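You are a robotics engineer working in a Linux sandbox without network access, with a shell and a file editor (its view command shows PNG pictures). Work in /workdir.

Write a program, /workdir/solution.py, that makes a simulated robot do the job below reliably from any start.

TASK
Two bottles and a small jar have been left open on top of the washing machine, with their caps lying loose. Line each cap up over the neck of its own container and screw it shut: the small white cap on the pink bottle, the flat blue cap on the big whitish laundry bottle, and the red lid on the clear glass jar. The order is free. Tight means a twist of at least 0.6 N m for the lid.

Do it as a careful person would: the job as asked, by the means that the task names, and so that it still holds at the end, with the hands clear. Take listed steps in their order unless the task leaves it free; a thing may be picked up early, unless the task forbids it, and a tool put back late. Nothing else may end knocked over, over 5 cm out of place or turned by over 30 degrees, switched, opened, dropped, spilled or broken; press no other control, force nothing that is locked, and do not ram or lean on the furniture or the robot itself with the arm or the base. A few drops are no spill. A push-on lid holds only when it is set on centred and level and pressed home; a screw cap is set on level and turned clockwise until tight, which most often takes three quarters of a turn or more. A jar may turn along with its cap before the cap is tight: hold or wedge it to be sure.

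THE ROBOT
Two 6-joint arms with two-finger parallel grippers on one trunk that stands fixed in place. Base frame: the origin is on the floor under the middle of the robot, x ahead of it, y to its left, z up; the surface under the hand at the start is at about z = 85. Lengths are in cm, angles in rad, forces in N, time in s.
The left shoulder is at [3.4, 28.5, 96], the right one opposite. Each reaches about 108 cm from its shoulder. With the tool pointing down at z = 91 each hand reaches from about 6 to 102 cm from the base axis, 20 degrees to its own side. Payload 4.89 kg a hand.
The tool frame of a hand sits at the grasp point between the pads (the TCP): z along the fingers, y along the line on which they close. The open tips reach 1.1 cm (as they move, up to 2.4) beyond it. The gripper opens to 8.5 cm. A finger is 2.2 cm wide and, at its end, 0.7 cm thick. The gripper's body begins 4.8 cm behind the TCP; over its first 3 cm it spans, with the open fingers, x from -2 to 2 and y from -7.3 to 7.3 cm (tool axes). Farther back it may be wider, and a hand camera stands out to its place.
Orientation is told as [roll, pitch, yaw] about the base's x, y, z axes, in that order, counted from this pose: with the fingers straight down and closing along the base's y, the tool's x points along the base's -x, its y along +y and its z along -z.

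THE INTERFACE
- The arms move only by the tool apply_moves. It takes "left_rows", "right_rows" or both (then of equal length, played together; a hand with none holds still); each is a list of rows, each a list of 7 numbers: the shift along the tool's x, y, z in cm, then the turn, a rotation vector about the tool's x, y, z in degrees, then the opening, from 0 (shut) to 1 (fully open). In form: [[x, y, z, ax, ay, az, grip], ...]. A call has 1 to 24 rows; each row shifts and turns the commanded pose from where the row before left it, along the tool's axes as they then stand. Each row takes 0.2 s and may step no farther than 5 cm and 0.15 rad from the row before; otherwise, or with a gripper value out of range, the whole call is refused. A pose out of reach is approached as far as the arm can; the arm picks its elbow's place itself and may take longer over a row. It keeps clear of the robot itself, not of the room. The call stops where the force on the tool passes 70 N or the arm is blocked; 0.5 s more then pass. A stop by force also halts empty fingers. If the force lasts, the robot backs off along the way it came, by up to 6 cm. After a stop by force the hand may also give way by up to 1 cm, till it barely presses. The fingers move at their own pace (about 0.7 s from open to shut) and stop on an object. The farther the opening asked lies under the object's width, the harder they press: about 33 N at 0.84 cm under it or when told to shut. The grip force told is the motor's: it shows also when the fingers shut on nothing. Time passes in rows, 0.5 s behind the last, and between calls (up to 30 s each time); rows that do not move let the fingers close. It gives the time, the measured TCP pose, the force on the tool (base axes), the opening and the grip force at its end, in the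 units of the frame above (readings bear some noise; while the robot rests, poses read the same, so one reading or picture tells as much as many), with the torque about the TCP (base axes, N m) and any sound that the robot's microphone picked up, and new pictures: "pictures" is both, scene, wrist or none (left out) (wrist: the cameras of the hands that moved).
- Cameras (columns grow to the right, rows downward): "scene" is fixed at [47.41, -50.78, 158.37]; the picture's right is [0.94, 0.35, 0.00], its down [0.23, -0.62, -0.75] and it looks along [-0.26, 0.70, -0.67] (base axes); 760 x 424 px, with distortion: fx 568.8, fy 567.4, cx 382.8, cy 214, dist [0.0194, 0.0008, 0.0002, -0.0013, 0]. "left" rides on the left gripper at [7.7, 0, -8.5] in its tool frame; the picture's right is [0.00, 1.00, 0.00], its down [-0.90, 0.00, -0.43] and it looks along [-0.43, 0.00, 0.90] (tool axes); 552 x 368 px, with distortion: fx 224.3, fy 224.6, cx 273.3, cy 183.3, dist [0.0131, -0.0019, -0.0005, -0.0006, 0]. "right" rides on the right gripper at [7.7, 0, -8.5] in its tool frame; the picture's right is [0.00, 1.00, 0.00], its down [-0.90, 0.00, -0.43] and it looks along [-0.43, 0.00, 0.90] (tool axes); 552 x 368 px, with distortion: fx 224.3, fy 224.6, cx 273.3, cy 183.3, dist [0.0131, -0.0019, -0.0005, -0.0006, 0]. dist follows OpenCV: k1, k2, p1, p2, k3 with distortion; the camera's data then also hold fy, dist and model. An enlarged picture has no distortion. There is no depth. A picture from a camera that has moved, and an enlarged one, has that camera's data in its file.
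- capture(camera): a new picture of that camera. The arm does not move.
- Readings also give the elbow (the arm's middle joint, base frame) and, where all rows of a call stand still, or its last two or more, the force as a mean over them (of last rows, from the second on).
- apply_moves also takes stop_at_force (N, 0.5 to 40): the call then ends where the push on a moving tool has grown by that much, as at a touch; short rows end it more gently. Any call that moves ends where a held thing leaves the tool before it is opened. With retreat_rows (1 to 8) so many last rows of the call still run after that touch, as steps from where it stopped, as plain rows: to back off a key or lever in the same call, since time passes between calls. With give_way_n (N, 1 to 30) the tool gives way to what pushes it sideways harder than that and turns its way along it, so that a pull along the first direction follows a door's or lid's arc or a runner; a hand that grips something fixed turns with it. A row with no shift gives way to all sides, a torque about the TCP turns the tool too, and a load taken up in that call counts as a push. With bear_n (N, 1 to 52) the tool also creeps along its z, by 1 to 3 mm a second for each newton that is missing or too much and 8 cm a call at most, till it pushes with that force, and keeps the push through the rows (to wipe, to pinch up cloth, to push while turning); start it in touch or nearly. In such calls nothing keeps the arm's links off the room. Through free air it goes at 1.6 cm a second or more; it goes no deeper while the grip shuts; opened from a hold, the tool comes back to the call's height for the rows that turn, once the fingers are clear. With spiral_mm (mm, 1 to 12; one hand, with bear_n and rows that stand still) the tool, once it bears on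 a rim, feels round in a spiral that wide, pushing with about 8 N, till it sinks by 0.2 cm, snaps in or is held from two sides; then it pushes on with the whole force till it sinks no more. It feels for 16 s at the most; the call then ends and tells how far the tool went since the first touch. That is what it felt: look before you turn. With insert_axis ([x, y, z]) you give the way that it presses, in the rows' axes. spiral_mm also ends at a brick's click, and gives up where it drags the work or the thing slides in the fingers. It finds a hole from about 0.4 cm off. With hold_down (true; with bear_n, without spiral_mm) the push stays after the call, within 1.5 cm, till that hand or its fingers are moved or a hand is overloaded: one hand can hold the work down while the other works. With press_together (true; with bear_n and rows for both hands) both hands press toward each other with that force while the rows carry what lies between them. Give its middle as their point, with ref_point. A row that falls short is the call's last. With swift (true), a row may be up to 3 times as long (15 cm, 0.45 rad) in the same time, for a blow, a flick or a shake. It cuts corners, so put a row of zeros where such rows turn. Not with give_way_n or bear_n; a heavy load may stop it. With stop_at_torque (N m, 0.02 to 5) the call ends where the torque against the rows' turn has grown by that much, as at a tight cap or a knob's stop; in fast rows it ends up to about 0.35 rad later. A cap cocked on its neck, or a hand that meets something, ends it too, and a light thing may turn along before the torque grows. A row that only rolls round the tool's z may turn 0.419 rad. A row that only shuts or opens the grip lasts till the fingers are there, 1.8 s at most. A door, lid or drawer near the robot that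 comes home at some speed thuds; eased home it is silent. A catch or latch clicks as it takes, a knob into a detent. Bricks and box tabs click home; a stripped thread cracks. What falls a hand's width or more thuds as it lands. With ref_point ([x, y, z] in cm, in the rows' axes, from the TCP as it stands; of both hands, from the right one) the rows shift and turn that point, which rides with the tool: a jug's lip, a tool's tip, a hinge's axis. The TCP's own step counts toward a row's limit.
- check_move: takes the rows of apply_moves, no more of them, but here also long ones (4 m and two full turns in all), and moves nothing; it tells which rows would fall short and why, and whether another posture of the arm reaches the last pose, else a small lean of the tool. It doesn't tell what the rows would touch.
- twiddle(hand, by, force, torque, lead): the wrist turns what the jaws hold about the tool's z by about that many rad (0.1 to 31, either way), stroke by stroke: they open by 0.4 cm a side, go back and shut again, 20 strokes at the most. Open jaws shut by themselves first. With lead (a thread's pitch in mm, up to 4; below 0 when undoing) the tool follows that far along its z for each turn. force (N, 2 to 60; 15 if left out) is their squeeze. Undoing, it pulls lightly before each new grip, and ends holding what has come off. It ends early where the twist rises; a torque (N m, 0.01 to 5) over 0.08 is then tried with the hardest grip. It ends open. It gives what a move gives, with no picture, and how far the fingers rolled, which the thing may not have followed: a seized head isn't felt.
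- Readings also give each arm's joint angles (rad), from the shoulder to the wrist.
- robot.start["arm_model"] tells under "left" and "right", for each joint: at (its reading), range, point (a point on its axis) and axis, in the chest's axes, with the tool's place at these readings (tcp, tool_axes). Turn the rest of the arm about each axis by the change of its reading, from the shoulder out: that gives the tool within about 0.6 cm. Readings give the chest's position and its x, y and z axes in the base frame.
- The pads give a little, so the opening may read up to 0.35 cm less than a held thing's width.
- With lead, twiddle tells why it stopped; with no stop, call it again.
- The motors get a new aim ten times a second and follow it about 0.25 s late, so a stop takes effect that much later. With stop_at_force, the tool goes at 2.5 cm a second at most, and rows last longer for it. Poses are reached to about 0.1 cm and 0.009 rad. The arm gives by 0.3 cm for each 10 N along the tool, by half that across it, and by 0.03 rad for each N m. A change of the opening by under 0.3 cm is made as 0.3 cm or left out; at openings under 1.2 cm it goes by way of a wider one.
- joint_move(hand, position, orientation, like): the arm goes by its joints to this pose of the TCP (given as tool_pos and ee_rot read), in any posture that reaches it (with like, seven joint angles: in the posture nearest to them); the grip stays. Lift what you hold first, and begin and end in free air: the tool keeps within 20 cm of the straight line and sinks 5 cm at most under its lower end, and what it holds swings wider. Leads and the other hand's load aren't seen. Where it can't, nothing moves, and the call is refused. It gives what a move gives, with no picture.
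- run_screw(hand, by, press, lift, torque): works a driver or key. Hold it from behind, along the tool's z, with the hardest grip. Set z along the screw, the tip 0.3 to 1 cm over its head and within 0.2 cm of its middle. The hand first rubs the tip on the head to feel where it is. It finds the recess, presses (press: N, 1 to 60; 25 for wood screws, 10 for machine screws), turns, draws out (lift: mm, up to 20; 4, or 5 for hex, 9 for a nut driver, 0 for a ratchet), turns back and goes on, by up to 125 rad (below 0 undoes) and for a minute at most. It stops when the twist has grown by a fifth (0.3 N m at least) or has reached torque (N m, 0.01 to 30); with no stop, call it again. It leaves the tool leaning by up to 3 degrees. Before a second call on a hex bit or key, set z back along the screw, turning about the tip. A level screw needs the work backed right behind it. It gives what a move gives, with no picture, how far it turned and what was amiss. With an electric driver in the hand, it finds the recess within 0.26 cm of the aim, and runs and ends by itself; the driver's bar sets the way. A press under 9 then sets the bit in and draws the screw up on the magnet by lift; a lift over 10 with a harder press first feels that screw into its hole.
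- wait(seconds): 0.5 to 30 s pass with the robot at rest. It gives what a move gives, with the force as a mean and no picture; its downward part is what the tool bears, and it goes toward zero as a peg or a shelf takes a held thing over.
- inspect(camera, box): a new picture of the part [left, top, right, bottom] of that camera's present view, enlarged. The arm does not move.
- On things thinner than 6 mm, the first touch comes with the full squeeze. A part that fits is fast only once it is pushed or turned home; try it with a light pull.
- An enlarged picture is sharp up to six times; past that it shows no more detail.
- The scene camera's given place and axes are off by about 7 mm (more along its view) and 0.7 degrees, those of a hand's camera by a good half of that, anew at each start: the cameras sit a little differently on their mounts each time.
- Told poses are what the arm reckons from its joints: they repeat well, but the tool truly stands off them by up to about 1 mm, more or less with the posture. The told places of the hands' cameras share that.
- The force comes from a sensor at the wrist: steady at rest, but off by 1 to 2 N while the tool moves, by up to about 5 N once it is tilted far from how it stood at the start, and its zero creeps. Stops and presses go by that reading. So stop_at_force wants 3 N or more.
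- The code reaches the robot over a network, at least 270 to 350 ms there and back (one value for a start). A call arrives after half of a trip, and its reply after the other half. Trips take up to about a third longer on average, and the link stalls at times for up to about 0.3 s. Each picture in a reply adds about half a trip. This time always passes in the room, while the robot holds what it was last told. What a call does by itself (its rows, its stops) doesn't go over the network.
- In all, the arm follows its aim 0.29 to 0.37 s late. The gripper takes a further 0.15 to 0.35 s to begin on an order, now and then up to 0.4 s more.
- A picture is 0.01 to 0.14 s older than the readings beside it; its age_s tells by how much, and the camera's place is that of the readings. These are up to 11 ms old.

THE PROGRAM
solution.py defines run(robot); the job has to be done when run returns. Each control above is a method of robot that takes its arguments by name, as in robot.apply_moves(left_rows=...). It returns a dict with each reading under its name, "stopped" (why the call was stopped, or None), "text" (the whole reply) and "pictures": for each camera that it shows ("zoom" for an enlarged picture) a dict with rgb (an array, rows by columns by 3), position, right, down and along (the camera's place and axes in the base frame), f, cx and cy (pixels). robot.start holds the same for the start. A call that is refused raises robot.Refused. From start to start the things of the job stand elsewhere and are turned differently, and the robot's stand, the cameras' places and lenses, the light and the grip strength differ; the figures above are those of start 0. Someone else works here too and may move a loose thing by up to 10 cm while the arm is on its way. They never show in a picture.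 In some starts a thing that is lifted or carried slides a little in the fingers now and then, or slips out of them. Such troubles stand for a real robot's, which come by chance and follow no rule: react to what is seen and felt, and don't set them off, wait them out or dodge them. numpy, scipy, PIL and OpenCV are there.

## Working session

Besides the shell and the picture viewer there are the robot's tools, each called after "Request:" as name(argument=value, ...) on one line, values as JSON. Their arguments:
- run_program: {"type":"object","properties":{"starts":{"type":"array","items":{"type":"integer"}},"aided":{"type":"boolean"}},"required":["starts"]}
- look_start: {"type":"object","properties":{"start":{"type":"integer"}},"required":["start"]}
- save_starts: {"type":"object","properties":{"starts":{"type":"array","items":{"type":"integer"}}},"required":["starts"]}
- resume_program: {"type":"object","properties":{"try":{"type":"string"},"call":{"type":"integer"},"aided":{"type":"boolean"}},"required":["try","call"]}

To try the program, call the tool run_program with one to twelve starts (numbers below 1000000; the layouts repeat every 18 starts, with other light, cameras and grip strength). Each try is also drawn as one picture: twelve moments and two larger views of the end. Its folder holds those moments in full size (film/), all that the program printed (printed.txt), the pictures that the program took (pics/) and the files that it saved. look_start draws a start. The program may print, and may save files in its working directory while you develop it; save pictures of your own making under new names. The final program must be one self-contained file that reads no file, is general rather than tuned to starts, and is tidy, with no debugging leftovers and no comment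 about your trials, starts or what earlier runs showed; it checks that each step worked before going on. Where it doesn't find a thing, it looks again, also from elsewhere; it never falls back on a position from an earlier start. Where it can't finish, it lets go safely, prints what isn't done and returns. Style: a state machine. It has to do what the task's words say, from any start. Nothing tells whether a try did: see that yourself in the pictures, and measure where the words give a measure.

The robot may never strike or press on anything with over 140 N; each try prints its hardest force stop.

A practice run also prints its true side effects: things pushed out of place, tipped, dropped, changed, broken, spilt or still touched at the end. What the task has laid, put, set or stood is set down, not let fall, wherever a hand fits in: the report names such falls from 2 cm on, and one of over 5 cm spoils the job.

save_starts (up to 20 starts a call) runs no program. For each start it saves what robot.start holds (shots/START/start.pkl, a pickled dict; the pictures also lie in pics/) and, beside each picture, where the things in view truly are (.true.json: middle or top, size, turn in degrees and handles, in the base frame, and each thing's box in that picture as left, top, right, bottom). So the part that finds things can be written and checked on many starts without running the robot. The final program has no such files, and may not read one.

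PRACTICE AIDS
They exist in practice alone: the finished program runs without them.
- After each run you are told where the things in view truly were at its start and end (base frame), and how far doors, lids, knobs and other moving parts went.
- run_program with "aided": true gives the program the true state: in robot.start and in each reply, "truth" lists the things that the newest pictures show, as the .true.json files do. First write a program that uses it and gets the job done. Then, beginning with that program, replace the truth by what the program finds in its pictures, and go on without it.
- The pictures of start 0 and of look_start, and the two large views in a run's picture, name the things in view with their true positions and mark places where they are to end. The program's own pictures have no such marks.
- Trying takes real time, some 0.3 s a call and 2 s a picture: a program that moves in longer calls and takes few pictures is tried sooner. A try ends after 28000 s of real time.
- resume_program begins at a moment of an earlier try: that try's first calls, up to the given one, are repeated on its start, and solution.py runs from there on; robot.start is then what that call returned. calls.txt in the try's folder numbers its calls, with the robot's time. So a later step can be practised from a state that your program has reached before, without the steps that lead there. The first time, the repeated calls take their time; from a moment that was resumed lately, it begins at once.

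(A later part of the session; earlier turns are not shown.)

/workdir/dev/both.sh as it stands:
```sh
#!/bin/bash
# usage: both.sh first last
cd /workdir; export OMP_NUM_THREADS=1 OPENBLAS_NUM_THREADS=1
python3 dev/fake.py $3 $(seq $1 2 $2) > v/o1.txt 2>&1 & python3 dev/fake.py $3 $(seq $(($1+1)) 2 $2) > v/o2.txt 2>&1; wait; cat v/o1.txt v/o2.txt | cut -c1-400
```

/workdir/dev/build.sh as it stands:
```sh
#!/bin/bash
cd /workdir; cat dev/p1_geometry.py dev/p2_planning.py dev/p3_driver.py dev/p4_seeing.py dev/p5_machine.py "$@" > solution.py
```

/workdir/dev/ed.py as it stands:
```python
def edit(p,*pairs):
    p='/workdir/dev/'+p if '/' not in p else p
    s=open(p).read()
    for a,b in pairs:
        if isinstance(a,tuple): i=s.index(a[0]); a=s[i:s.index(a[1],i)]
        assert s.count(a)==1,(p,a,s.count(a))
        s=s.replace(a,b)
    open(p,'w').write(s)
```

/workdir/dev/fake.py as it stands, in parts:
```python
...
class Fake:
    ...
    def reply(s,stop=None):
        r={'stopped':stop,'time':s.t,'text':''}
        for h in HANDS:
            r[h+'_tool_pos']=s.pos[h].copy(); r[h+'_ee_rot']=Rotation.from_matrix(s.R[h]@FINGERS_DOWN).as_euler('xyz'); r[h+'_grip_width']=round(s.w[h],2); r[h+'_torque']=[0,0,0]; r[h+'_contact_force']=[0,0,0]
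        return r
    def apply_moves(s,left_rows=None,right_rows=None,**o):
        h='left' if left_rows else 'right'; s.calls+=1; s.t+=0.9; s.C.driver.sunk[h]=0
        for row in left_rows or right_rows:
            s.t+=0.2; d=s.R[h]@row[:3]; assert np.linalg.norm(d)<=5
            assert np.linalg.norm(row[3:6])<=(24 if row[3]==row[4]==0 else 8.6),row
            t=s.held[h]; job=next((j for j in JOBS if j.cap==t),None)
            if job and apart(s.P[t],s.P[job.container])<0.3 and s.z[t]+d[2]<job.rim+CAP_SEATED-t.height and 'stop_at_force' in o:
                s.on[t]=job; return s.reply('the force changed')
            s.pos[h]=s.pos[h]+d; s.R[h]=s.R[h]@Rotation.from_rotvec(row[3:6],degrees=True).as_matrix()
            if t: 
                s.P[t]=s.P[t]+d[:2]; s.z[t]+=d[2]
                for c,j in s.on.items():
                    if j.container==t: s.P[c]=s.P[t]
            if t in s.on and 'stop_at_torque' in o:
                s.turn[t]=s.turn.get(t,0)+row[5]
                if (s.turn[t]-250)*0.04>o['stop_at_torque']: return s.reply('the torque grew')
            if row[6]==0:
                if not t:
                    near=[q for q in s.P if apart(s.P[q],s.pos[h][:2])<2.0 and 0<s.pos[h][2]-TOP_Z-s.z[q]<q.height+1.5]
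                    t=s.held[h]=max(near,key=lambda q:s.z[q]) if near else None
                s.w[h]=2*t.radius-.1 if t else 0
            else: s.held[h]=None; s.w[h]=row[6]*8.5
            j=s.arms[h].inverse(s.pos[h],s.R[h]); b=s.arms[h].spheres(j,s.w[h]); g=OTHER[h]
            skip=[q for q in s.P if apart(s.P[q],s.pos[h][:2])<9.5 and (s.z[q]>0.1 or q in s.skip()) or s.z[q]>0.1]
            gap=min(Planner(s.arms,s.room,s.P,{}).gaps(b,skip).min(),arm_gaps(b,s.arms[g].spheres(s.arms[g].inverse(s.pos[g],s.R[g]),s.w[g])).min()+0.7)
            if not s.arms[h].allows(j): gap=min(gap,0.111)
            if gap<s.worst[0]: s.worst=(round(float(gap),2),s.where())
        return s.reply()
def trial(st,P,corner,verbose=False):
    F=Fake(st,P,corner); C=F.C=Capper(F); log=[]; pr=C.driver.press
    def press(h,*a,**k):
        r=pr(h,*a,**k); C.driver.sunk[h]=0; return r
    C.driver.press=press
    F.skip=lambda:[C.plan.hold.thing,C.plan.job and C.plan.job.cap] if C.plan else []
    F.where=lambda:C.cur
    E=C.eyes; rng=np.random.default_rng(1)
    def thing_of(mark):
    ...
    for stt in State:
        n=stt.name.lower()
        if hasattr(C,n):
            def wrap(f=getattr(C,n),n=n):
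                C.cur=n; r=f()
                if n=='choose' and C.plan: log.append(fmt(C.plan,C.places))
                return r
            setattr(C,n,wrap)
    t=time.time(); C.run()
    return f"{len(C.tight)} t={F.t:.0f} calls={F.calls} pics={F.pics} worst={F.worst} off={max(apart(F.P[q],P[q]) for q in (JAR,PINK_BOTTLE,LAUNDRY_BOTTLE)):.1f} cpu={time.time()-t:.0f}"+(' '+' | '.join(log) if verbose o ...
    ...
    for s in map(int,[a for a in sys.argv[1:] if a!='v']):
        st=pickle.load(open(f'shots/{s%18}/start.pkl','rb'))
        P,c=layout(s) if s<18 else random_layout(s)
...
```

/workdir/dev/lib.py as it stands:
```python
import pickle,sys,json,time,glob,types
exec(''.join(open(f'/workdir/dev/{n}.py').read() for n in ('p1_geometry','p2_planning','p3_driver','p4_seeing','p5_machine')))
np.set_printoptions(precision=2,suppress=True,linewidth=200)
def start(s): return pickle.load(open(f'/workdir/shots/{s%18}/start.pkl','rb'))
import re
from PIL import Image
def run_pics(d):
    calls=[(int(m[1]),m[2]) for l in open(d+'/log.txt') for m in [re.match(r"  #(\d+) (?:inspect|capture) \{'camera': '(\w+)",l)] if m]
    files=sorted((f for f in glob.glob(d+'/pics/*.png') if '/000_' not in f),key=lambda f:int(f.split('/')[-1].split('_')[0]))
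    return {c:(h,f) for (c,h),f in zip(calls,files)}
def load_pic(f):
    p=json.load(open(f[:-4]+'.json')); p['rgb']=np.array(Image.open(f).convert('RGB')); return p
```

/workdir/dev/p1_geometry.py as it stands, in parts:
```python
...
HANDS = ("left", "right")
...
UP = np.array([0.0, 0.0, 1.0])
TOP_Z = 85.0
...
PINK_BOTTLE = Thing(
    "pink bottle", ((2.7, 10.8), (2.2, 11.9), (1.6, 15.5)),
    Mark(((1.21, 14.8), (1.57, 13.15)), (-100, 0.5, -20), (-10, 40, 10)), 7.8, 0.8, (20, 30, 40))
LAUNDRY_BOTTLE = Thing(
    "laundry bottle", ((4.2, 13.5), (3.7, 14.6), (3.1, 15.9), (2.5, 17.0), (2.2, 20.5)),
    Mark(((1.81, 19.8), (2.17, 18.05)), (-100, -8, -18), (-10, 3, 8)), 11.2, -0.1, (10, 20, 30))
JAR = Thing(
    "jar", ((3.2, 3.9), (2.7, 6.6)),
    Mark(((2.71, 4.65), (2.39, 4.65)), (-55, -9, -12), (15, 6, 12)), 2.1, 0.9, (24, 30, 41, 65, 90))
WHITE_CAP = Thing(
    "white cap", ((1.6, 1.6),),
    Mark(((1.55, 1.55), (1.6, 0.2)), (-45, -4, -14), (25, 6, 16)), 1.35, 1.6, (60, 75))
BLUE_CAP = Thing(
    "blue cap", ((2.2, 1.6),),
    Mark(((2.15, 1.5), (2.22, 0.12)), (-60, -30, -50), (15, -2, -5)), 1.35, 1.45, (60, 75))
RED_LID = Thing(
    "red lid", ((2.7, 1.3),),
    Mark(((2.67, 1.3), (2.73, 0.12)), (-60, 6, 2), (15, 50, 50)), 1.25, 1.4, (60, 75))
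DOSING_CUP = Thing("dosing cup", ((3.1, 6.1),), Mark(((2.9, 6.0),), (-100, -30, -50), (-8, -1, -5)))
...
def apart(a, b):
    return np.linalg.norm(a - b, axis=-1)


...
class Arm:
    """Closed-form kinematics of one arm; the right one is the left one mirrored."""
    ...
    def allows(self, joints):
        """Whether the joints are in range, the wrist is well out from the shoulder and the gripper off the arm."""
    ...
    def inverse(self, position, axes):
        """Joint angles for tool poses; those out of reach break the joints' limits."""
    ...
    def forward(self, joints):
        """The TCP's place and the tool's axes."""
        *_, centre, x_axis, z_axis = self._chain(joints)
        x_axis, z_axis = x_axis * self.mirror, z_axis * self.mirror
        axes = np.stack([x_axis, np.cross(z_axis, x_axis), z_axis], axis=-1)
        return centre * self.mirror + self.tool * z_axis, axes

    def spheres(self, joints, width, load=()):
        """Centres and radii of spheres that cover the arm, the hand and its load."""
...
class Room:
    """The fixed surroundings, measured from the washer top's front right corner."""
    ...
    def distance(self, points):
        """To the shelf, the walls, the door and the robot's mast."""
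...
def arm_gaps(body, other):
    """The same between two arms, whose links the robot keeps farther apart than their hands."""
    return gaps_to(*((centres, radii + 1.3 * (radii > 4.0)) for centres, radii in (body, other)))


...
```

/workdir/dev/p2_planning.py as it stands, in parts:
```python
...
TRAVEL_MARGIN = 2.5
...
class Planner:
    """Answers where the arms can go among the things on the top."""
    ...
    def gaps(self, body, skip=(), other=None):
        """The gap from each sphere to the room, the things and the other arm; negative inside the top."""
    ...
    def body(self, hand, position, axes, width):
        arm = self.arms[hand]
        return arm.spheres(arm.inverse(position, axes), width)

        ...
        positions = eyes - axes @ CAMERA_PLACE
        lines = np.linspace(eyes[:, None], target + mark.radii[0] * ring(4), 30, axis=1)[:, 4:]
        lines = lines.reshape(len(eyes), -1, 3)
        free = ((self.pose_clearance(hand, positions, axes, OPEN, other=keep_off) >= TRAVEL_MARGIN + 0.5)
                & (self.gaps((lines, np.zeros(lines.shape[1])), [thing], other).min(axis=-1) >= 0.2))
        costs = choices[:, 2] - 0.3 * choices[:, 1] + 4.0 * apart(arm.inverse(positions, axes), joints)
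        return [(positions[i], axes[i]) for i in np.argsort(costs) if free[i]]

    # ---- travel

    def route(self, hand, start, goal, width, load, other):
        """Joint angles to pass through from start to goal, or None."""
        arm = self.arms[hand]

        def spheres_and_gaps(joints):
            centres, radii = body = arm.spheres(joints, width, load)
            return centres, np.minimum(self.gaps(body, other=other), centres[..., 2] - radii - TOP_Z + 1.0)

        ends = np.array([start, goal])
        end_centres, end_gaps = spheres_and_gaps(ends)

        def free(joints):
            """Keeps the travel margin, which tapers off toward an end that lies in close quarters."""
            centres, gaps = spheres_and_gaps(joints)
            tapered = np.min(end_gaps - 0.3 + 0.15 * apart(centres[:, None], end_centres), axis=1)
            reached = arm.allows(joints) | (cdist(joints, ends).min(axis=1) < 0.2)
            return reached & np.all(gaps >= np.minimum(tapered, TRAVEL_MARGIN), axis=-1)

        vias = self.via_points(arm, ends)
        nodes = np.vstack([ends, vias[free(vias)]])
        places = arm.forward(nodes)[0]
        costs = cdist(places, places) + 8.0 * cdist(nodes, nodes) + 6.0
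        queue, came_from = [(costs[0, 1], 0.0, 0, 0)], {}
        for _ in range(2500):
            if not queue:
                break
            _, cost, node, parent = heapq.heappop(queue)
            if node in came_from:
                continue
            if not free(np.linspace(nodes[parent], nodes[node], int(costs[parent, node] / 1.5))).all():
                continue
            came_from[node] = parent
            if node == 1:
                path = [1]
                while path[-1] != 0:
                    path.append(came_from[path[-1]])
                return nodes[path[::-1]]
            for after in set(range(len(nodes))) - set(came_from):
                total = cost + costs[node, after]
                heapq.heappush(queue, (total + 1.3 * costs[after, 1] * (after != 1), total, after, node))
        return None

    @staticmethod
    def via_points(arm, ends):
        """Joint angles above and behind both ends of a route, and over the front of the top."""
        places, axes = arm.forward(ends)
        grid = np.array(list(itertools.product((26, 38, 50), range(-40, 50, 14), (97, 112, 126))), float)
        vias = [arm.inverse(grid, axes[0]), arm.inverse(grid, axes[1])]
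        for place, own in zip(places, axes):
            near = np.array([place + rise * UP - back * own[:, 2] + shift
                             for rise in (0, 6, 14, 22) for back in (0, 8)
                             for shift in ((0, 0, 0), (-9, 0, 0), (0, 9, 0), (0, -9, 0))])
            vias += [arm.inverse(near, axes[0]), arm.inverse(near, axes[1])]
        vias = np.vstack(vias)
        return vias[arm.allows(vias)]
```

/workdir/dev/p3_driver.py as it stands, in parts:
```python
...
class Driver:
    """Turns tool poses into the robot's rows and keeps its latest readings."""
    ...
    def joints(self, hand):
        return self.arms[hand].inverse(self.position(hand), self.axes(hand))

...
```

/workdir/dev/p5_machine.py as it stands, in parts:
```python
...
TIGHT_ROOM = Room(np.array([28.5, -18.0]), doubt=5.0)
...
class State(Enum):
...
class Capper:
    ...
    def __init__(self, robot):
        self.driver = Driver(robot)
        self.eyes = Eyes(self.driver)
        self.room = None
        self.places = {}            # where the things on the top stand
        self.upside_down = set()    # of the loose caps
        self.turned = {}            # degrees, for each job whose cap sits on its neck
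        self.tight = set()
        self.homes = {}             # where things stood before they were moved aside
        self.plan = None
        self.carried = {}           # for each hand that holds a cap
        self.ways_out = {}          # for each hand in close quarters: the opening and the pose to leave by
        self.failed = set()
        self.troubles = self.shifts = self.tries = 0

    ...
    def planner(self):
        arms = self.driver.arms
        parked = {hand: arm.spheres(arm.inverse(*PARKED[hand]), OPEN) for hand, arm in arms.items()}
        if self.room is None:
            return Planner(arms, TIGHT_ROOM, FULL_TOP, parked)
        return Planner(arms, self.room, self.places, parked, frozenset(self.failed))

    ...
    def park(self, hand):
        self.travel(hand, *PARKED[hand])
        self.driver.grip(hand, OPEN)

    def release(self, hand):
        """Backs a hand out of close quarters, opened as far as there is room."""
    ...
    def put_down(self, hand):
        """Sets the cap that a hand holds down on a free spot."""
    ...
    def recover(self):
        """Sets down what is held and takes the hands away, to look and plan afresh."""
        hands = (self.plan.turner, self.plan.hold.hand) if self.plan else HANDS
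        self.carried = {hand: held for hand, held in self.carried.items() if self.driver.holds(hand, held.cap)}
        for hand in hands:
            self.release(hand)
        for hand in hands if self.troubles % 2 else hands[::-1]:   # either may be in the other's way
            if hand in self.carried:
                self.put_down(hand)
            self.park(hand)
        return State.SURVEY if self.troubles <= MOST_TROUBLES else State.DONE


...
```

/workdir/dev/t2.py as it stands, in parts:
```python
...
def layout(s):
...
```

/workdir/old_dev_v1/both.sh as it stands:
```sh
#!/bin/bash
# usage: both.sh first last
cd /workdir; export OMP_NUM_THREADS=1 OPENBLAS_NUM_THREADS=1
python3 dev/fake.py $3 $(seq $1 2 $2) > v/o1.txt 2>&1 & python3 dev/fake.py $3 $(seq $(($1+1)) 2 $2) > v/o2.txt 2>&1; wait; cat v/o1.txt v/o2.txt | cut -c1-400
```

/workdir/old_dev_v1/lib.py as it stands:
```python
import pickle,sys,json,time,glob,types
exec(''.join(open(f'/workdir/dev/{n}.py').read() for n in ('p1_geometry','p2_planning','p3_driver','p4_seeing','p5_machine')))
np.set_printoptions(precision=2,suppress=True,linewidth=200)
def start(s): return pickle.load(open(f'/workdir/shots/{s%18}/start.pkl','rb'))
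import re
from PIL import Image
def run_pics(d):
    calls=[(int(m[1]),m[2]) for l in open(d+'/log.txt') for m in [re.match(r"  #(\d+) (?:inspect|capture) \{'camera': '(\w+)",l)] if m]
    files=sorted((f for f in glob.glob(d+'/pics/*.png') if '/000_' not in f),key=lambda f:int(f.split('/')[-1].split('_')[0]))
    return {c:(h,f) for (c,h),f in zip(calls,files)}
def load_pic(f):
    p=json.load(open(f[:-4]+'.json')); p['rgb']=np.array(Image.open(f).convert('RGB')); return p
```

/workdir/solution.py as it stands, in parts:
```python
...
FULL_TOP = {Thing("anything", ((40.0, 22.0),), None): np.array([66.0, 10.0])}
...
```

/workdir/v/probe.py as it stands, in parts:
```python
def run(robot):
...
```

```bash
cd /workdir; cat v/o1.txt v/o2.txt | cut -c1-300; nproc; top -bn1 | head -12
```

```text
hold: there is no free way for the left hand
hold: there is no free way for the left hand
hold: there is no free way for the left hand
hold: there is no free way for the left hand
hold: there is no free way for the right hand
hold: there is no free way for the right hand
hold: there is no free way for the right hand
0 3 t=471 calls=176 pics=144 worst=(1.15, 'set_on') off=0.1 cpu=65 cal5365445 n=12
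2 3 t=563 calls=222 pics=111 worst=(1.05, 'tighten') off=0.1 cpu=29 cal5346555 n=8
set_on: there is no free way for the right hand
4 3 t=568 calls=229 pics=98 worst=(-0.3, 'survey') off=0.1 cpu=31 cal4356543 n=6
hold: there is no free way for the left hand
set_on: there is no free way for the right hand
6 3 t=539 calls=220 pics=106 worst=(1.15, 'set_on') off=0.0 cpu=33 cal5365433 n=7
set_on: there is no free way for the left hand
set_on: there is no free way for the left hand
fetch: the left hand closed to 0 cm, not on the red lid
fetch: the left hand closed to 0 cm, not on the red lid
fetch: the left hand closed to 0 cm, not on the red lid
fetch: the left hand closed to 0 cm, not on the red lid
fetch: the left hand closed to 0 cm, not on the red lid
fetch: the left hand closed to 0 cm, not on the red lid
fetch: there is no free way for the left hand
fetch: the right hand closed to 0 cm, not on the red lid
recover: there is no free way for the left hand
fetch: the right hand closed to 0 cm, not on the red lid
recover: there is no free way for the left hand
Not done: the red lid is not screwed tight on the jar.
Not done: the jar is not back in its place.
Not done: the pink bottle is not back in its place.
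Not done: the laundry bottle is not back in its place.
8 2 t=1119 calls=427 pics=220 worst=(1.01, 'hold') off=18.0 cpu=130 cal4545535 | CAP laun r az-8 d20 [-3.  0.] s330 | CAP pink l az-30 d30 [-13.2   4.8] s330 | shift pink r az-52 d40 [-16.9   6.2] | shift laun l az-38 d30 [-6.6  2.4] | shift jar r az-82 d65u [ -9.  -15.6] | CAP jar r az60 d24u  s60 
10 3 t=455 calls=187 pics=87 worst=(0.78, 'set_on') off=0.1 cpu=14 cal4355534 n=5
hold: there is no free way for the left hand
12 3 t=407 calls=158 pics=89 worst=(1.15, 'set_on') off=0.0 cpu=31 cal5334546 n=6
set_on: there is no free way for the right hand
14 3 t=522 calls=207 pics=98 worst=(1.14, 'tighten') off=0.1 cpu=23 cal4344654 n=6
16 3 t=453 calls=179 pics=83 worst=(1.15, 'set_on') off=0.1 cpu=15 cal4355546 n=5
set_on: there is no free way for the left hand
set_on: there is no free way for the left hand
recover: there is no free way for the right hand
fetch: the right hand closed to 0 cm, not on the red lid
fetch: the right hand closed to 0 cm, not on the red lid
fetch: the right hand closed to 0 cm, not on the red lid
fetch: the right hand closed to 0 cm, not on the red lid
fetch: the left hand closed to 0 cm, not on the red lid
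recover: there is no free way for the right hand
fetch: the left hand closed to 0 cm, not on the red lid
recover: there is no free way for the right hand
fetch: the right hand closed to 0 cm, not on the red lid
fetch: the right hand closed to 0 cm, not on the red lid
Not done: the red lid is not screwed tight on the jar.
Not done: the jar is not back in its place.
1 2 t=958 calls=368 pics=192 worst=(-0.36, 'recover') off=22.7 cpu=143 cal4354546 | CAP laun r az0 d20  s330 | CAP pink l az15 d20 [-16.9   6.2] s330 | shift jar l az0 d65 [-16.9   6.2] | CAP jar r az142 d24u  s60 | CAP jar r az158 d24u [-3.  0.] s60 | CAP jar l az165 d24u  s60 | shift jar l az-180 
fetch: there is no free way for the left hand
fetch: there is no free way for the left hand
fetch: there is no free way for the left hand
let_go: there is no free way for the left hand
recover: there is no free way for the left hand
recover: there is no free way for the left hand
recover: there is no free way for the left hand
recover: there is no free way for the left hand
recover: there is no free way for the left hand
recover: there is no free way for the left hand
recover: there is no free way for the left hand
recover: there is no free way for the left hand
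recover: there is no free way for the left hand
recover: there is no free way for the left hand
recover: there is no free way for the left hand
recover: there is no free way for the left hand
Not done: the red lid is not screwed tight on the jar.
Not done: the laundry bottle is not back in its place.
3 2 t=340 calls=138 pics=80 worst=(-1.11, 'survey') off=11.0 cpu=31 cal5345535 | CAP laun r az45 d20 [-10.3   3.8] s330 | CAP laun r az30 d20  s330 | CAP laun r az60 d20  s330 | CAP laun r az75 d20  s330 | CAP pink l az-30 d40  s45
set_on: there is no free way for the right hand
set_on: there is no free way for the right hand
fetch: the right hand closed to 0 cm, not on the red lid
fetch: the right hand closed to 0 cm, not on the red lid
fetch: the right hand closed to 0 cm, not on the red lid
fetch: the left hand closed to 0 cm, not on the red lid
recover: there is no free way for the right hand
fetch: the right hand closed to 0 cm, not on the red lid
fetch: the right hand closed to 0 cm, not on the red lid
fetch: the right hand closed to 0 cm, not on the red lid
fetch: the right hand closed to 0 cm, not on the red lid
hold: the left hand closed to 0 cm, not on the red lid
fetch: the left hand closed to 0 cm, not on the red lid
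recover: there is no free way for the left hand
Not done: the red lid is not screwed tight on the jar.
Not done: the jar is not back in its place.
5 2 t=964 calls=362 pics=190 worst=(0.07, 'recover') off=24.7 cpu=130 cal3365545 | CAP laun r az0 d20 [-7.5  2.7] s330 | CAP pink l az15 d20 [-18.   0.] s330 | CAP jar l az-82 d24u  s105 | CAP jar l az-68 d24u  s105 | shift jar l az-128 d90 [-9.4  3.4] | CAP jar l az-165 d24u  s60 | CAP jar l az172 
hold: there is no free way for the left hand
set_on: there is no free way for the right hand
set_on: there is no free way for the right hand
fetch: the right hand closed to 0 cm, not on the red lid
fetch: the right hand closed to 0 cm, not on the red lid
fetch: the right hand closed to 0 cm, not on the red lid
fetch: the right hand closed to 0 cm, not on the red lid
fetch: the right hand closed to 0 cm, not on the red lid
hold: the left hand closed to 0 cm, not on the red lid
hold: the left hand closed to 0 cm, not on the red lid
fetch: the right hand closed to 0 cm, not on the red lid
fetch: the right hand closed to 0 cm, not on the red lid
fetch: the right hand closed to 0 cm, not on the red lid
Not done: the red lid is not screwed tight on the jar.
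Not done: the jar is not back in its place.
Not done: the pink bottle is not back in its place.
7 2 t=975 calls=367 pics=213 worst=(1.02, 'hold') off=34.5 cpu=196 cal5345535 | CAP laun l az-128 d10u [-2.8  1. ] s330 | CAP laun r az68 d10u [-2.8 -1. ] s330 | CAP pink l az0 d30  s330 | shift pink l az60 d40 [-3.5  6.1] | shift jar l az38 d65 [-16.9  -6.2] | CAP jar l az-150 d24u  s60 | shift jar
hold: there is no free way for the left hand
hold: there is no free way for the left hand
set_on: there is no free way for the right hand
9 3 t=521 calls=199 pics=126 worst=(1.15, 'set_on') off=0.0 cpu=46 cal4345436 n=9
2
top - 21:36:38 up  3:57,  0 users,  load average: 1.13, 1.30, 0.87
Tasks: 84 total, 2 running, 82 sleep, 0 d-sleep, 0 stopped, 0 zombie
%Cpu(s): 52.5 us,  0.0 sy,  0.0 ni, 47.5 id,  0.0 wa,  0.0 hi,  0.0 si,  0.0 st 
MiB Mem :   3984.7 total,   3430.9 free,    472.8 used,    303.4 buff/cache     
MiB Swap:      0.0 total,      0.0 free,      0.0 used.   3511.9 avail Mem 

  PID USER      PR  NI    VIRT    RES    SHR S  %CPU  %MEM     TIME+ COMMAND
 3602 agent     20   0  496112 179820  51412 R 100.0   4.4   9:28.68 python3.13
    1 root      10 -10   65384  13352   9992 S   0.0   0.3   0:36.36 process_a+
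    2 root      20   0       0      0      0 S   0.0   0.0   0:00.00 kthreadd
    3 root      20   0       0      0      0 S   0.0   0.0   0:00.00 pool_work+
    4 root       0 -20       0      0      0 I   0.0   0.0   0:00.00 kworker/R+
```

```bash
cd /workdir; kill -- -$(cat /tmp/bash_jobs.1000/580197526351/pid); python3 - <<'E'
exec(open('dev/ed.py').read())
edit('fake.py',
('''            s.pos[h]=s.pos[h]+d;''','''            if job and s.z[t]+d[2]<0 and 'stop_at_force' in o:
                s.pos[h]=s.pos[h]-s.z[t]*UP; s.z[t]=0; return s.reply('the force changed')
            s.pos[h]=s.pos[h]+d;'''),
('''def trial(''','''_route=Planner.route
def route(self,*a):
    t=time.time(); r=_route(self,*a)
    if r is None or time.time()-t>3:
        pickle.dump((self.room.corner,self.room.doubt,{t.name:xy for t,xy in self.places.items()},a,CUR[0]),open(f'v/routes/{CUR[1]}_{CUR[0]}_{time.time()%1000:.0f}_{r is not None}.pkl','wb'))
    return r
Planner.route=route; CUR=['',0]
def trial('''),
("C.cur=n; r=f()","C.cur=CUR[0]=n; r=f()"),
("        st=pickle.load(open(f'shots/{s%18}/start.pkl','rb'))","        st=pickle.load(open(f'shots/{s%18}/start.pkl','rb')); CUR[1]=s"),
("    t=time.time(); C.run()","    g['MOST_TROUBLES']=2; t=time.time(); C.run()"))
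E
mkdir -p v/routes; time timeout 550 dev/both.sh 0 9 | cut -c1-150; ls v/routes
```

```text
hold: there is no free way for the left hand
hold: there is no free way for the left hand
hold: there is no free way for the left hand
Not done: the blue cap is not screwed tight on the laundry bottle.
Not done: the white cap is not screwed tight on the pink bottle.
Not done: the red lid is not screwed tight on the jar.
0 0 t=65 calls=10 pics=57 worst=(3.35, 'survey') off=0.0 cpu=17 cal5365445 | CAP laun l az-128 d20 [-1.5  2.6] s330 | CAP laun l az-120 d10 [-2.8 -1. 
2 3 t=563 calls=222 pics=111 worst=(1.05, 'tighten') off=0.1 cpu=26 cal5346555 n=8
set_on: there is no free way for the right hand
4 3 t=567 calls=228 pics=98 worst=(-0.3, 'survey') off=0.1 cpu=28 cal4356543 n=6
hold: there is no free way for the left hand
set_on: there is no free way for the right hand
6 3 t=538 calls=219 pics=106 worst=(1.15, 'set_on') off=0.0 cpu=32 cal5365433 n=7
set_on: there is no free way for the left hand
set_on: there is no free way for the left hand
set_on: there is no free way for the left hand
Not done: the red lid is not screwed tight on the jar.
Not done: the jar is not back in its place.
Not done: the pink bottle is not back in its place.
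Not done: the laundry bottle is not back in its place.
8 2 t=562 calls=212 pics=108 worst=(1.67, 'carry') off=18.0 cpu=53 cal4545535 | CAP laun r az-8 d20 [-3.  0.] s330 | CAP pink l az-30 d30 [-13.2   4.8
set_on: there is no free way for the left hand
set_on: there is no free way for the left hand
recover: there is no free way for the right hand
Not done: the red lid is not screwed tight on the jar.
Not done: the jar is not back in its place.
1 2 t=423 calls=158 pics=80 worst=(-0.36, 'recover') off=20.8 cpu=32 cal4354546 | CAP laun r az0 d20  s330 | CAP pink l az15 d20 [-16.9   6.2] s330 | 
fetch: there is no free way for the left hand
fetch: there is no free way for the left hand
fetch: there is no free way for the left hand
Not done: the blue cap is not screwed tight on the laundry bottle.
Not done: the white cap is not screwed tight on the pink bottle.
Not done: the red lid is not screwed tight on the jar.
Not done: the laundry bottle is not back in its place.
3 0 t=139 calls=45 pics=57 worst=(-1.11, 'survey') off=11.0 cpu=13 cal5345535 | CAP laun r az45 d20 [-10.3   3.8] s330 | CAP laun r az30 d20  s330 | C
set_on: there is no free way for the right hand
set_on: there is no free way for the right hand
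set_on: there is no free way for the right hand
Not done: the red lid is not screwed tight on the jar.
Not done: the jar is not back in its place.
5 2 t=504 calls=194 pics=92 worst=(1.31, 'recover') off=10.0 cpu=28 cal3365545 | CAP laun r az0 d20 [-7.5  2.7] s330 | CAP pink l az15 d20 [-18.   0.]
hold: there is no free way for the left hand
set_on: there is no free way for the right hand
set_on: there is no free way for the right hand
Not done: the red lid is not screwed tight on the jar.
Not done: the jar is not back in its place.
Not done: the pink bottle is not back in its place.
7 2 t=474 calls=179 pics=101 worst=(1.61, 'run_down') off=22.0 cpu=61 cal5345535 | CAP laun l az-128 d10u [-2.8  1. ] s330 | CAP laun r az68 d10u [-2.
hold: there is no free way for the left hand
hold: there is no free way for the left hand
set_on: there is no free way for the right hand
Not done: the white cap is not screwed tight on the pink bottle.
Not done: the red lid is not screwed tight on the jar.
9 1 t=221 calls=74 pics=70 worst=(2.41, 'tighten') off=0.0 cpu=26 cal4345436 | CAP laun l az-142 d10  s330 | CAP laun l az-142 d10u  s330 | CAP jar l 
0_hold_428_False.pkl
0_hold_434_False.pkl
0_hold_439_False.pkl
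1_recover_454_False.pkl
1_set_on_443_False.pkl
1_set_on_452_False.pkl
3_fetch_459_False.pkl
3_fetch_464_False.pkl
3_fetch_468_False.pkl
4_set_on_486_False.pkl
5_set_on_480_False.pkl
5_set_on_485_False.pkl
5_set_on_496_False.pkl
6_hold_509_False.pkl
6_set_on_518_False.pkl
7_hold_502_False.pkl
7_set_on_548_False.pkl
7_set_on_557_False.pkl
8_set_on_568_False.pkl
8_set_on_572_False.pkl
8_set_on_576_False.pkl
9_hold_563_False.pkl
9_hold_575_False.pkl
9_set_on_581_False.pkl
real	2m41.109s
user	4m54.220s
sys	0m13.003s
```

```bash
cd /workdir; cat > v/rt.py <<'E'
exec(open('dev/lib.py').read())
st=start(0); A={h:Arm(h,st) for h in HANDS}
TH={t.name:t for t in (PINK_BOTTLE,LAUNDRY_BOTTLE,JAR,WHITE_CAP,BLUE_CAP,RED_LID,DOSING_CUP,*FULL_TOP)}
def load(f):
    c,d,P,a,s=pickle.load(open(f,'rb')); return Planner(A,Room(c,d),{TH[n]:xy for n,xy in P.items()},{}),a
if __name__=='__main__':
  for f in sorted(glob.glob('v/routes/*')):
    P,(hand,s,g,w,ld,other)=load(f); arm=A[hand]; o=[]
    for j in (s,g):
        b=arm.spheres(j,w,ld); p,ax=arm.forward(j)
        o.append(f"{p} j{j} ok{int(arm.allows(j))} thing{P.gaps(b).min():.1f} arm{arm_gaps(b,other).min():.1f}")
    print(f[9:22],hand[0],' -> '.join(o))
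E
python3 v/rt.py
```

```text
0_hold_428_Fa l [ 40.  26. 128.] j[ 0.02 -0.31  1.48  1.22  1.5  -1.02] ok1 thing8.5 arm34.4 -> [57.1   3.97 98.9 ] j[ 0.1   0.62  1.34  1.    0.65 -2.64] ok1 thing3.4 arm41.2
0_hold_434_Fa l [ 40.  26. 128.] j[ 0.02 -0.31  1.48  1.22  1.5  -1.02] ok1 thing8.5 arm34.4 -> [56.5   4.86 97.57] j[ 0.05  0.64  1.44  0.88  0.5  -2.82] ok1 thing3.7 arm41.6
0_hold_439_Fa l [ 40.  26. 128.] j[ 0.02 -0.31  1.48  1.22  1.5  -1.02] ok1 thing8.5 arm34.4 -> [56.5   4.85 97.57] j[0.05 0.64 1.44 0.88 0.5  0.33] ok1 thing3.7 arm41.6
1_recover_454 r [50.75 12.54 90.72] j[0.45 0.99 0.86 0.86 0.82 0.43] ok1 thing4.0 arm-1.1 -> [ 35.98 -29.98 121.98] j[-0.28 -0.67  1.9   1.45  1.3  -0.86] ok1 thing10.3 arm17.1
1_set_on_443_ l [37.01 -7.1  90.25] j[0.77 0.33 1.83 2.16 1.57 0.12] ok1 thing3.3 arm1.8 -> [49.45 13.24 95.6 ] j[ 0.32  0.13  1.92  2.06  1.57 -0.33] ok1 thing1.5 arm0.4
1_set_on_452_ l [36.99 -3.11 90.25] j[0.72 0.26 1.92 2.18 1.57 0.33] ok1 thing2.5 arm1.2 -> [46.95 14.13 95.6 ] j[ 0.32  0.07  1.99  2.06  1.57 -0.07] ok1 thing1.5 arm0.4
3_fetch_459_F l [ 39.98  26.01 127.98] j[ 0.02 -0.31  1.48  1.22  1.5  -1.02] ok1 thing3.5 arm29.6 -> [37.98 16.83 90.44] j[ 0.33 -0.06  2.29  2.22  1.57  0.07] ok1 thing2.4 arm2.5
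3_fetch_464_F l [ 39.98  26.01 127.98] j[ 0.02 -0.31  1.48  1.22  1.5  -1.02] ok1 thing3.5 arm27.8 -> [37.95 16.78 90.44] j[ 0.33 -0.06  2.29  2.22  1.57  0.07] ok1 thing2.4 arm1.4
3_fetch_468_F l [ 39.98  26.01 127.98] j[ 0.02 -0.31  1.48  1.22  1.5  -1.02] ok1 thing3.5 arm30.8 -> [37.98 16.8  90.44] j[ 0.33 -0.06  2.29  2.22  1.57 -0.06] ok1 thing2.4 arm3.8
4_set_on_486_ r [ 46.27 -14.98  90.27] j[0.31 0.13 2.09 2.22 1.57 0.05] ok1 thing9.6 arm9.8 -> [42.18  6.98 95.62] j[0.71 0.33 1.67 2.   1.57 0.45] ok1 thing1.5 arm0.5
5_set_on_480_ r [44.08 -9.99 90.3 ] j[ 0.43  0.15  2.06  2.21  1.57 -1.28] ok1 thing4.1 arm14.8 -> [52.94 12.08 95.64] j[ 0.67  0.57  1.31  1.88  1.57 -1.03] ok1 thing1.5 arm0.4
5_set_on_485_ r [44.06 -9.99 90.3 ] j[ 0.43  0.15  2.06  2.21  1.57 -1.54] ok1 thing4.1 arm13.4 -> [51.95 11.78 95.64] j[ 0.67  0.55  1.34  1.89  1.57 -1.29] ok1 thing1.5 arm0.4
5_set_on_496_ r [ 44.08 -10.01  90.3 ] j[0.43 0.15 2.06 2.21 1.57 0.16] ok1 thing5.8 arm11.7 -> [47.91 12.62 95.64] j[0.72 0.51 1.41 1.92 1.57 0.46] ok1 thing1.5 arm0.5
6_hold_509_Fa l [ 39.98  26.01 127.98] j[ 0.02 -0.31  1.48  1.22  1.5  -1.02] ok1 thing8.5 arm34.4 -> [57.9  17.05 90.71] j[-0.06  0.71  1.38  1.05  0.92  0.35] ok1 thing2.4 arm42.9
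6_set_on_518_ r [ 37.01 -14.84  90.29] j[ 0.39 -0.05  2.28  2.23  1.57 -0.  ] ok1 thing13.2 arm13.2 -> [42.7   8.11 95.64] j[0.72 0.36 1.63 1.99 1.57 0.33] ok1 thing1.5 arm0.5
7_hold_502_Fa l [ 40.    26.02 127.98] j[ 0.02 -0.31  1.48  1.22  1.5  -1.02] ok1 thing3.5 arm34.4 -> [57.83  4.46 97.55] j[0.08 0.74 1.25 0.73 0.6  0.26] ok1 thing2.7 arm41.6
7_set_on_548_ r [ 36.97 -11.72  90.29] j[ 0.46  0.01  2.22  2.23  1.57 -0.06] ok1 thing9.1 arm19.9 -> [50.06 14.47 95.64] j[0.72 0.57 1.31 1.88 1.57 0.2 ] ok1 thing1.5 arm0.5
7_set_on_557_ r [ 36.99 -11.67  90.29] j[0.46 0.01 2.22 2.23 1.57 0.46] ok1 thing9.4 arm14.3 -> [46.53 12.56 95.64] j[0.73 0.49 1.44 1.93 1.57 0.73] ok1 thing1.5 arm0.5
8_set_on_568_ l [ 41.59 -15.04  90.25] j[ 0.81  0.52  1.53  2.06  1.57 -0.37] ok1 thing3.7 arm3.3 -> [ 53.9  -20.16  95.6 ] j[ 0.74  0.75  1.02  1.76  1.57 -1.35] ok1 thing1.5 arm0.4
8_set_on_572_ l [ 38.09 -13.03  90.25] j[ 0.83  0.45  1.65  2.1   1.57 -0.74] ok1 thing3.2 arm6.9 -> [ 54.9  -20.54  95.6 ] j[ 0.74  0.77  0.97  1.74  1.57 -1.1 ] ok1 thing1.5 arm0.4
8_set_on_576_ l [ 38.18 -13.    90.25] j[ 0.83  0.45  1.65  2.1   1.57 -0.74] ok1 thing3.1 arm8.3 -> [ 55.94 -20.64  95.6 ] j[ 0.73  0.79  0.93  1.73  1.57 -0.84] ok1 thing1.5 arm0.4
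9_hold_563_Fa l [ 40.    26.   127.98] j[ 0.02 -0.31  1.48  1.22  1.5  -1.02] ok1 thing8.5 arm34.4 -> [53.25  1.94 97.54] j[ 0.18  0.8   1.14  0.62  0.75 -2.95] ok1 thing3.5 arm38.6
9_hold_575_Fa l [ 40.    26.   127.98] j[ 0.02 -0.31  1.48  1.22  1.5  -1.02] ok1 thing8.5 arm34.4 -> [56.26 15.36 90.69] j[-0.    0.73  1.33  1.    0.98  0.3 ] ok1 thing1.9 arm42.3
9_set_on_581_ r [ 36.94 -16.15  90.29] j[ 0.36 -0.07  2.3   2.23  1.57 -0.3 ] ok1 thing6.9 arm25.1 -> [52.24 13.58 95.63] j[ 0.69  0.59  1.28  1.87  1.57 -0.23] ok1 thing1.5 arm0.4
```

```bash
cd /workdir; python3 - <<'E'
s=open('dev/p2_planning.py').read()
s=s[:s.index("    # ---- travel")]+'''    # ---- travel

    def route(self, hand, start, goal, width, load, other):
        """Joint angles to pass through from start to goal, or None."""
        ends = np.array([start, goal])
        for margin, taper, tries in ((TRAVEL_MARGIN, 0.15, 200), (1.3, 0.04, 1200)):
            router = Router(self, self.arms[hand], ends, (width, load), other, margin, taper)
            route = router.search(tries)
            if route:
                return router.shortened(route)
        return None


class Router:
    """Grows a tree of free moves from each end of a route until the two meet."""

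    LEVERS = np.array([55.0, 55.0, 40.0, 25.0, 22.0, 9.0])   # cm for each joint's radian
    chance = np.random.default_rng(0)

    def __init__(self, planner, arm, ends, hand, other, margin, taper):
        self.planner, self.arm, self.ends, self.hand, self.other = planner, arm, ends, hand, other
        self.margin, self.taper = margin, taper
        self.end_centres, self.end_gaps = self.centres_and_gaps(ends)

    def centres_and_gaps(self, joints):
        centres, radii = body = self.arm.spheres(joints, *self.hand)
        return centres, np.minimum(self.planner.gaps(body, other=self.other), centres[..., 2] - radii - TOP_Z + 1.0)

    def free(self, joints):
        """Whether poses keep the margin, which tapers off toward an end that lies in close quarters."""
        centres, gaps = self.centres_and_gaps(joints)
        tapered = np.min(self.end_gaps - 0.25 + self.taper * apart(centres[:, None], self.end_centres), axis=1)
        reached = self.arm.allows(joints) | (cdist(joints, self.ends).min(axis=1) < 0.2)
        return reached & np.all(gaps >= np.minimum(tapered, self.margin), axis=-1)

    def length(self, start, end):
        return apart(start * self.LEVERS, end * self.LEVERS)

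    def advance(self, start, end):
        """How far the straight way is free, and whether that is all of it."""
        way = np.linspace(start, end, int(self.length(start, end) / 1.2) + 2)
        for first in range(1, len(way), 16):
            free = self.free(way[first:first + 16])
            if not free.all():
                return way[(first + free.argmin()) * 3 // 4 - 1 if first + free.argmin() > 1 else 0], False
        return end, True

    def grow(self, tree, target):
        """Extends the nearest branch of a tree, a list of routes from its root, toward a target."""
        branch = tree[np.argmin(self.length(np.array([branch[-1] for branch in tree]), target))]
        tip, arrived = self.advance(branch[-1], target)
        if not arrived and self.length(tip, branch[-1]) < 1.0:
            return None, False
        tree.append([*branch, tip])
        return tree[-1], arrived

    def stray(self, joints, toward):
        """A pose at random near another: mostly higher, farther back and turned toward a third."""
        position, axes = self.arm.forward(joints)
        size, share = self.chance.choice([3.0, 7.0, 14.0]), self.chance.choice([0.0, self.chance.random()])
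        position = position + size * (self.chance.normal(0, 0.6, 3) + 0.7 * UP - 0.4 * axes[:, 2] - (0.2, 0, 0))
        spin = share * Rotation.from_matrix(axes.T @ self.arm.forward(toward)[1]).as_rotvec()
        return self.arm.inverse(position, axes @ Rotation.from_rotvec(spin + self.chance.normal(0, size / 80, 3)).as_matrix())

    def search(self, tries):
        if self.advance(*self.ends)[1]:
            return list(self.ends)
        trees = [[end]] for end in self.ends
        for attempt in range(tries):
            side = attempt % 2
            tree, other_tree = trees[side], trees[1 - side]
            target = self.stray(tree[self.chance.integers(len(tree))][-1], self.ends[1 - side])
            branch, _ = self.grow(tree, target)
            other_branch, met = self.grow(other_tree, branch[-1]) if branch else (None, False)
            if met:
                return (branch + other_branch[-2::-1])[::1 - 2 * side]
        return None

    def shortened(self, route):
        """The route with its corners left out or drawn in wherever that is free."""
        for pull in (0.6, 0.4, 0.25):
            corner = 1
            while corner < len(route) - 1:
                before, after = route[corner - 1], route[corner + 1]
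                if self.advance(before, after)[1]:
                    del route[corner]
                    continue
                for toward in (before + after) / 2, before, after:
                    drawn = route[corner] + pull * (toward - route[corner])
                    if self.advance(before, drawn)[1] and self.advance(drawn, after)[1]:
                        route[corner] = drawn
                        break
                corner += 1
        return route
'''
s=s.replace("trees = [[end]] for end in self.ends","trees = [[[end]] for end in self.ends]")
open('dev/p2_planning.py','w').write(s)
E
cat > v/rt2.py <<'E'
__name__='x'; exec(open('v/rt.py').read())
for f in sorted(glob.glob('v/routes/*')):
    P,a=load(f); t=time.time(); r=P.route(*a); arm=A[a[0]]
    print(f[9:22],'%.1fs'%(time.time()-t),None if r is None else [np.round(arm.forward(j)[0]).astype(int).tolist() for j in r])
E
python3 v/rt2.py
```

```text
0_hold_428_Fa 3.1s [[40, 26, 128], [48, 13, 103], [49, 12, 102], [57, 4, 99]]
0_hold_434_Fa 2.0s [[40, 26, 128], [50, 10, 106], [55, 7, 101], [56, 5, 98]]
0_hold_439_Fa 3.6s [[40, 26, 128], [43, 12, 118], [46, 12, 115], [54, 9, 105], [57, 5, 98]]
1_recover_454 7.5s None
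1_set_on_443_ 1.2s [[37, -7, 90], [43, 18, 100], [49, 13, 96]]
1_set_on_452_ 0.2s [[37, -3, 90], [40, 11, 97], [43, 15, 97], [47, 14, 96]]
3_fetch_459_F 0.6s [[40, 26, 128], [44, 21, 107], [40, 18, 95], [39, 17, 92], [38, 17, 90]]
3_fetch_464_F 0.8s [[40, 26, 128], [41, 20, 94], [39, 19, 92], [38, 17, 90]]
3_fetch_468_F 0.2s [[40, 26, 128], [45, 21, 111], [38, 17, 90]]
4_set_on_486_ 0.8s [[46, -15, 90], [36, 3, 98], [42, 7, 96]]
5_set_on_480_ 0.3s [[44, -10, 90], [45, -6, 101], [53, 12, 96]]
5_set_on_485_ 0.7s [[44, -10, 90], [47, 0, 103], [52, 10, 97], [52, 12, 96]]
5_set_on_496_ 0.2s [[44, -10, 90], [44, -3, 98], [46, 11, 97], [48, 13, 96]]
6_hold_509_Fa 2.3s [[40, 26, 128], [53, 16, 100], [56, 16, 97], [57, 16, 96], [57, 17, 92], [58, 17, 91]]
6_set_on_518_ 0.2s [[37, -15, 90], [39, -1, 97], [41, 7, 96], [43, 8, 96]]
7_hold_502_Fa 5.3s [[40, 26, 128], [53, 11, 101], [50, 10, 97], [51, 9, 99], [58, 4, 98]]
7_set_on_548_ 0.5s [[37, -12, 90], [43, 4, 103], [49, 13, 96], [49, 14, 96], [50, 14, 96]]
7_set_on_557_ 0.2s [[37, -12, 90], [43, 13, 98], [47, 13, 96]]
8_set_on_568_ 1.9s [[42, -15, 90], [51, -16, 104], [56, -18, 101], [56, -18, 99], [54, -20, 96]]
8_set_on_572_ 0.4s [[38, -13, 90], [41, -13, 101], [50, -15, 103], [55, -16, 98], [55, -21, 96]]
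8_set_on_576_ 2.7s [[38, -13, 90], [45, -13, 100], [56, -19, 97], [56, -21, 96]]
9_hold_563_Fa 2.2s [[40, 26, 128], [45, 6, 101], [50, 4, 99], [53, 2, 98]]
9_hold_575_Fa 1.4s [[40, 26, 128], [51, 18, 108], [52, 15, 96], [53, 18, 93], [56, 15, 91]]
9_set_on_581_ 0.5s [[37, -16, 90], [40, -7, 110], [47, 3, 111], [48, 11, 99], [52, 14, 96]]
```

```bash
cd /workdir; python3 - <<'E'
exec(open('dev/ed.py').read())
edit('p5_machine.py',
(('''        for hand in hands:
            self.release(hand)
''','''        return State.SURVEY if self.troubles'''),'''        self.stuck = not self.stuck   # if this fails, the other hand goes first next time
        for hand in hands if self.stuck else hands[::-1]:
            self.release(hand)
            if hand in self.carried:
                self.put_down(hand)
            self.park(hand)
        self.stuck = False
'''),
('''        self.failed = set()
''','''        self.failed = set()         # holds that did not work
        self.stuck = False
'''))
E
cat > v/st.py <<'E'
exec(open('dev/lib.py').read())
exec('NM='+open('dev/t2.py').read().split('NM=')[1].split("if __name__")[0])
for s in range(18):
    st=start(s); D=Driver(types.SimpleNamespace(start=st)); L,c=layout(s); o=[]
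    for h in HANDS:
        b=D.body(h); R=Room(c); g=R.distance(b[0])-b[1]; g2=TIGHT_ROOM.distance(b[0])-b[1]; i=g.argmin()
        o.append(f"{h[0]} {D.position(h)} room {g.min():.1f} @{b[0][i]} tight {g2.min():.1f} ok{int(D.arms[h].allows(D.joints(h)))}")
    print(s,c,*o,'arms %.1f'%arm_gaps(D.body('left'),D.body('right')).min())
E
python3 v/st.py
```

```text
0 [ 26. -18.] l [ 42.41  21.21 128.03] room 7.5 @[ -0.84  42.32 137.94] tight 2.5 ok1 r [ 38.36  -5.87 127.36] room 15.8 @[ 42.86  -6.67 136.66] tight 13.3 ok1 arms 12.3
1 [ 26. -18.] l [ 54.02  34.06 121.21] room 0.1 @[ 58.52  33.27 130.51] tight -2.4 ok1 r [ 38.26  -6.53 127.69] room 15.9 @[ 42.76  -7.33 136.99] tight 13.4 ok1 arms 27.4
2 [ 26. -18.] l [ 49.61  26.08 122.36] room 4.5 @[ 54.11  26.87 131.66] tight 2.0 ok1 r [ 46.33 -10.18 120.75] room 7.8 @[ 50.83 -10.98 130.05] tight 5.3 ok1 arms 21.3
3 [ 26. -23.] l [ 50.61  35.58 119.93] room -1.9 @[ 38.4   48.51 144.13] tight -1.9 ok1 r [ 45.44 -13.79 121.14] room 8.7 @[ 49.92 -14.59 130.45] tight 6.2 ok1 arms 34.5
4 [ 26. -23.] l [ 52.05  34.25 122.79] room -1.0 @[ 40.25  47.59 146.98] tight -1.0 ok1 r [ 37.47 -10.03 124.4 ] room 16.7 @[ 41.97 -10.83 133.7 ] tight 14.2 ok1 arms 31.0
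5 [ 26. -18.] l [ 40.13  25.28 128.  ] room 7.8 @[ -4.67  42.01 137.14] tight 2.8 ok1 r [ 38.01  -8.   125.33] room 16.1 @[ 42.51  -8.8  134.63] tight 13.6 ok1 arms 18.3
6 [ 26. -18.] l [ 41.23  23.43 128.57] room 7.6 @[ -2.71  42.22 137.6 ] tight 2.6 ok1 r [ 38.08  -7.59 122.01] room 16.1 @[ 42.58  -8.39 131.31] tight 13.6 ok1 arms 16.2
7 [ 26. -23.] l [ 47.03  30.51 125.14] room 1.9 @[ 36.35  44.72 149.35] tight 1.9 ok1 r [ 38.13  -7.08 128.25] room 16.0 @[ 42.63  -7.88 137.55] tight 13.5 ok1 arms 23.7
8 [ 26. -23.] l [ 51.88  21.28 120.18] room 2.3 @[ 56.38  22.08 129.48] tight -0.2 ok1 r [ 51.17 -22.91 122.18] room 3.0 @[ 55.67 -23.71 131.48] tight 0.5 ok1 arms 29.1
9 [ 26. -18.] l [ 44.53  34.03 124.43] room 4.4 @[ 32.53  47.15 148.64] tight -0.6 ok1 r [ 46.71  -7.9  118.05] room 7.4 @[ 51.21  -8.69 127.35] tight 4.9 ok1 arms 27.0
10 [ 26. -18.] l [ 48.81  27.55 120.06] room 5.3 @[ 53.31  28.35 129.36] tight 2.8 ok1 r [ 52.18 -20.67 118.  ] room 2.0 @[ 56.66 -19.88 127.31] tight -0.5 ok1 arms 33.2
11 [ 26. -18.] l [ 49.19  26.83 118.98] room 5.0 @[ 53.69  27.63 128.28] tight 2.5 ok1 r [ 45.03 -14.79 123.63] room 9.1 @[ 49.53 -15.59 132.93] tight 6.6 ok1 arms 26.8
12 [ 31. -13.] l [ 44.99  47.18 121.22] room 1.0 @[ 29.33  55.61 145.42] tight -9.0 ok1 r [ 38.8   -2.14 127.22] room 19.6 @[ -0.2  -28.36 138.4 ] tight 12.8 ok1 arms 28.4
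13 [ 26. -18.] l [ 52.56  19.51 120.15] room 1.6 @[ 57.06  20.31 129.45] tight -0.9 ok1 r [ 36.23 -13.72 127.05] room 17.9 @[ 40.73 -14.55 136.35] tight 15.4 ok1 arms 23.4
14 [ 26. -13.] l [ 48.28  36.09 118.9 ] room 5.9 @[ 52.79  36.88 130.1 ] tight -2.2 ok1 r [ 38.35  -6.27 124.12] room 15.8 @[ 42.83  -7.07 133.43] tight 13.3 ok1 arms 28.6
15 [ 26. -13.] l [ 46.15  31.73 118.32] room 8.0 @[ 50.65  32.52 127.62] tight 1.0 ok1 r [ 37.59  -9.6  122.8 ] room 16.6 @[ 42.09 -10.42 132.1 ] tight 14.1 ok1 arms 27.3
16 [ 26. -18.] l [ 40.86  24.19 128.77] room 7.6 @[ -3.3   42.16 137.47] tight 2.6 ok1 r [ 36.4  -13.48 125.77] room 17.7 @[ 40.9  -14.28 135.07] tight 15.2 ok1 arms 22.8
17 [ 26. -18.] l [ 51.41  22.4  119.24] room 2.7 @[ 55.93  23.2  130.43] tight 0.2 ok1 r [ 45.48 -13.24 121.69] room 8.7 @[ 49.98 -12.44 130.99] tight 6.2 ok1 arms 21.1
```

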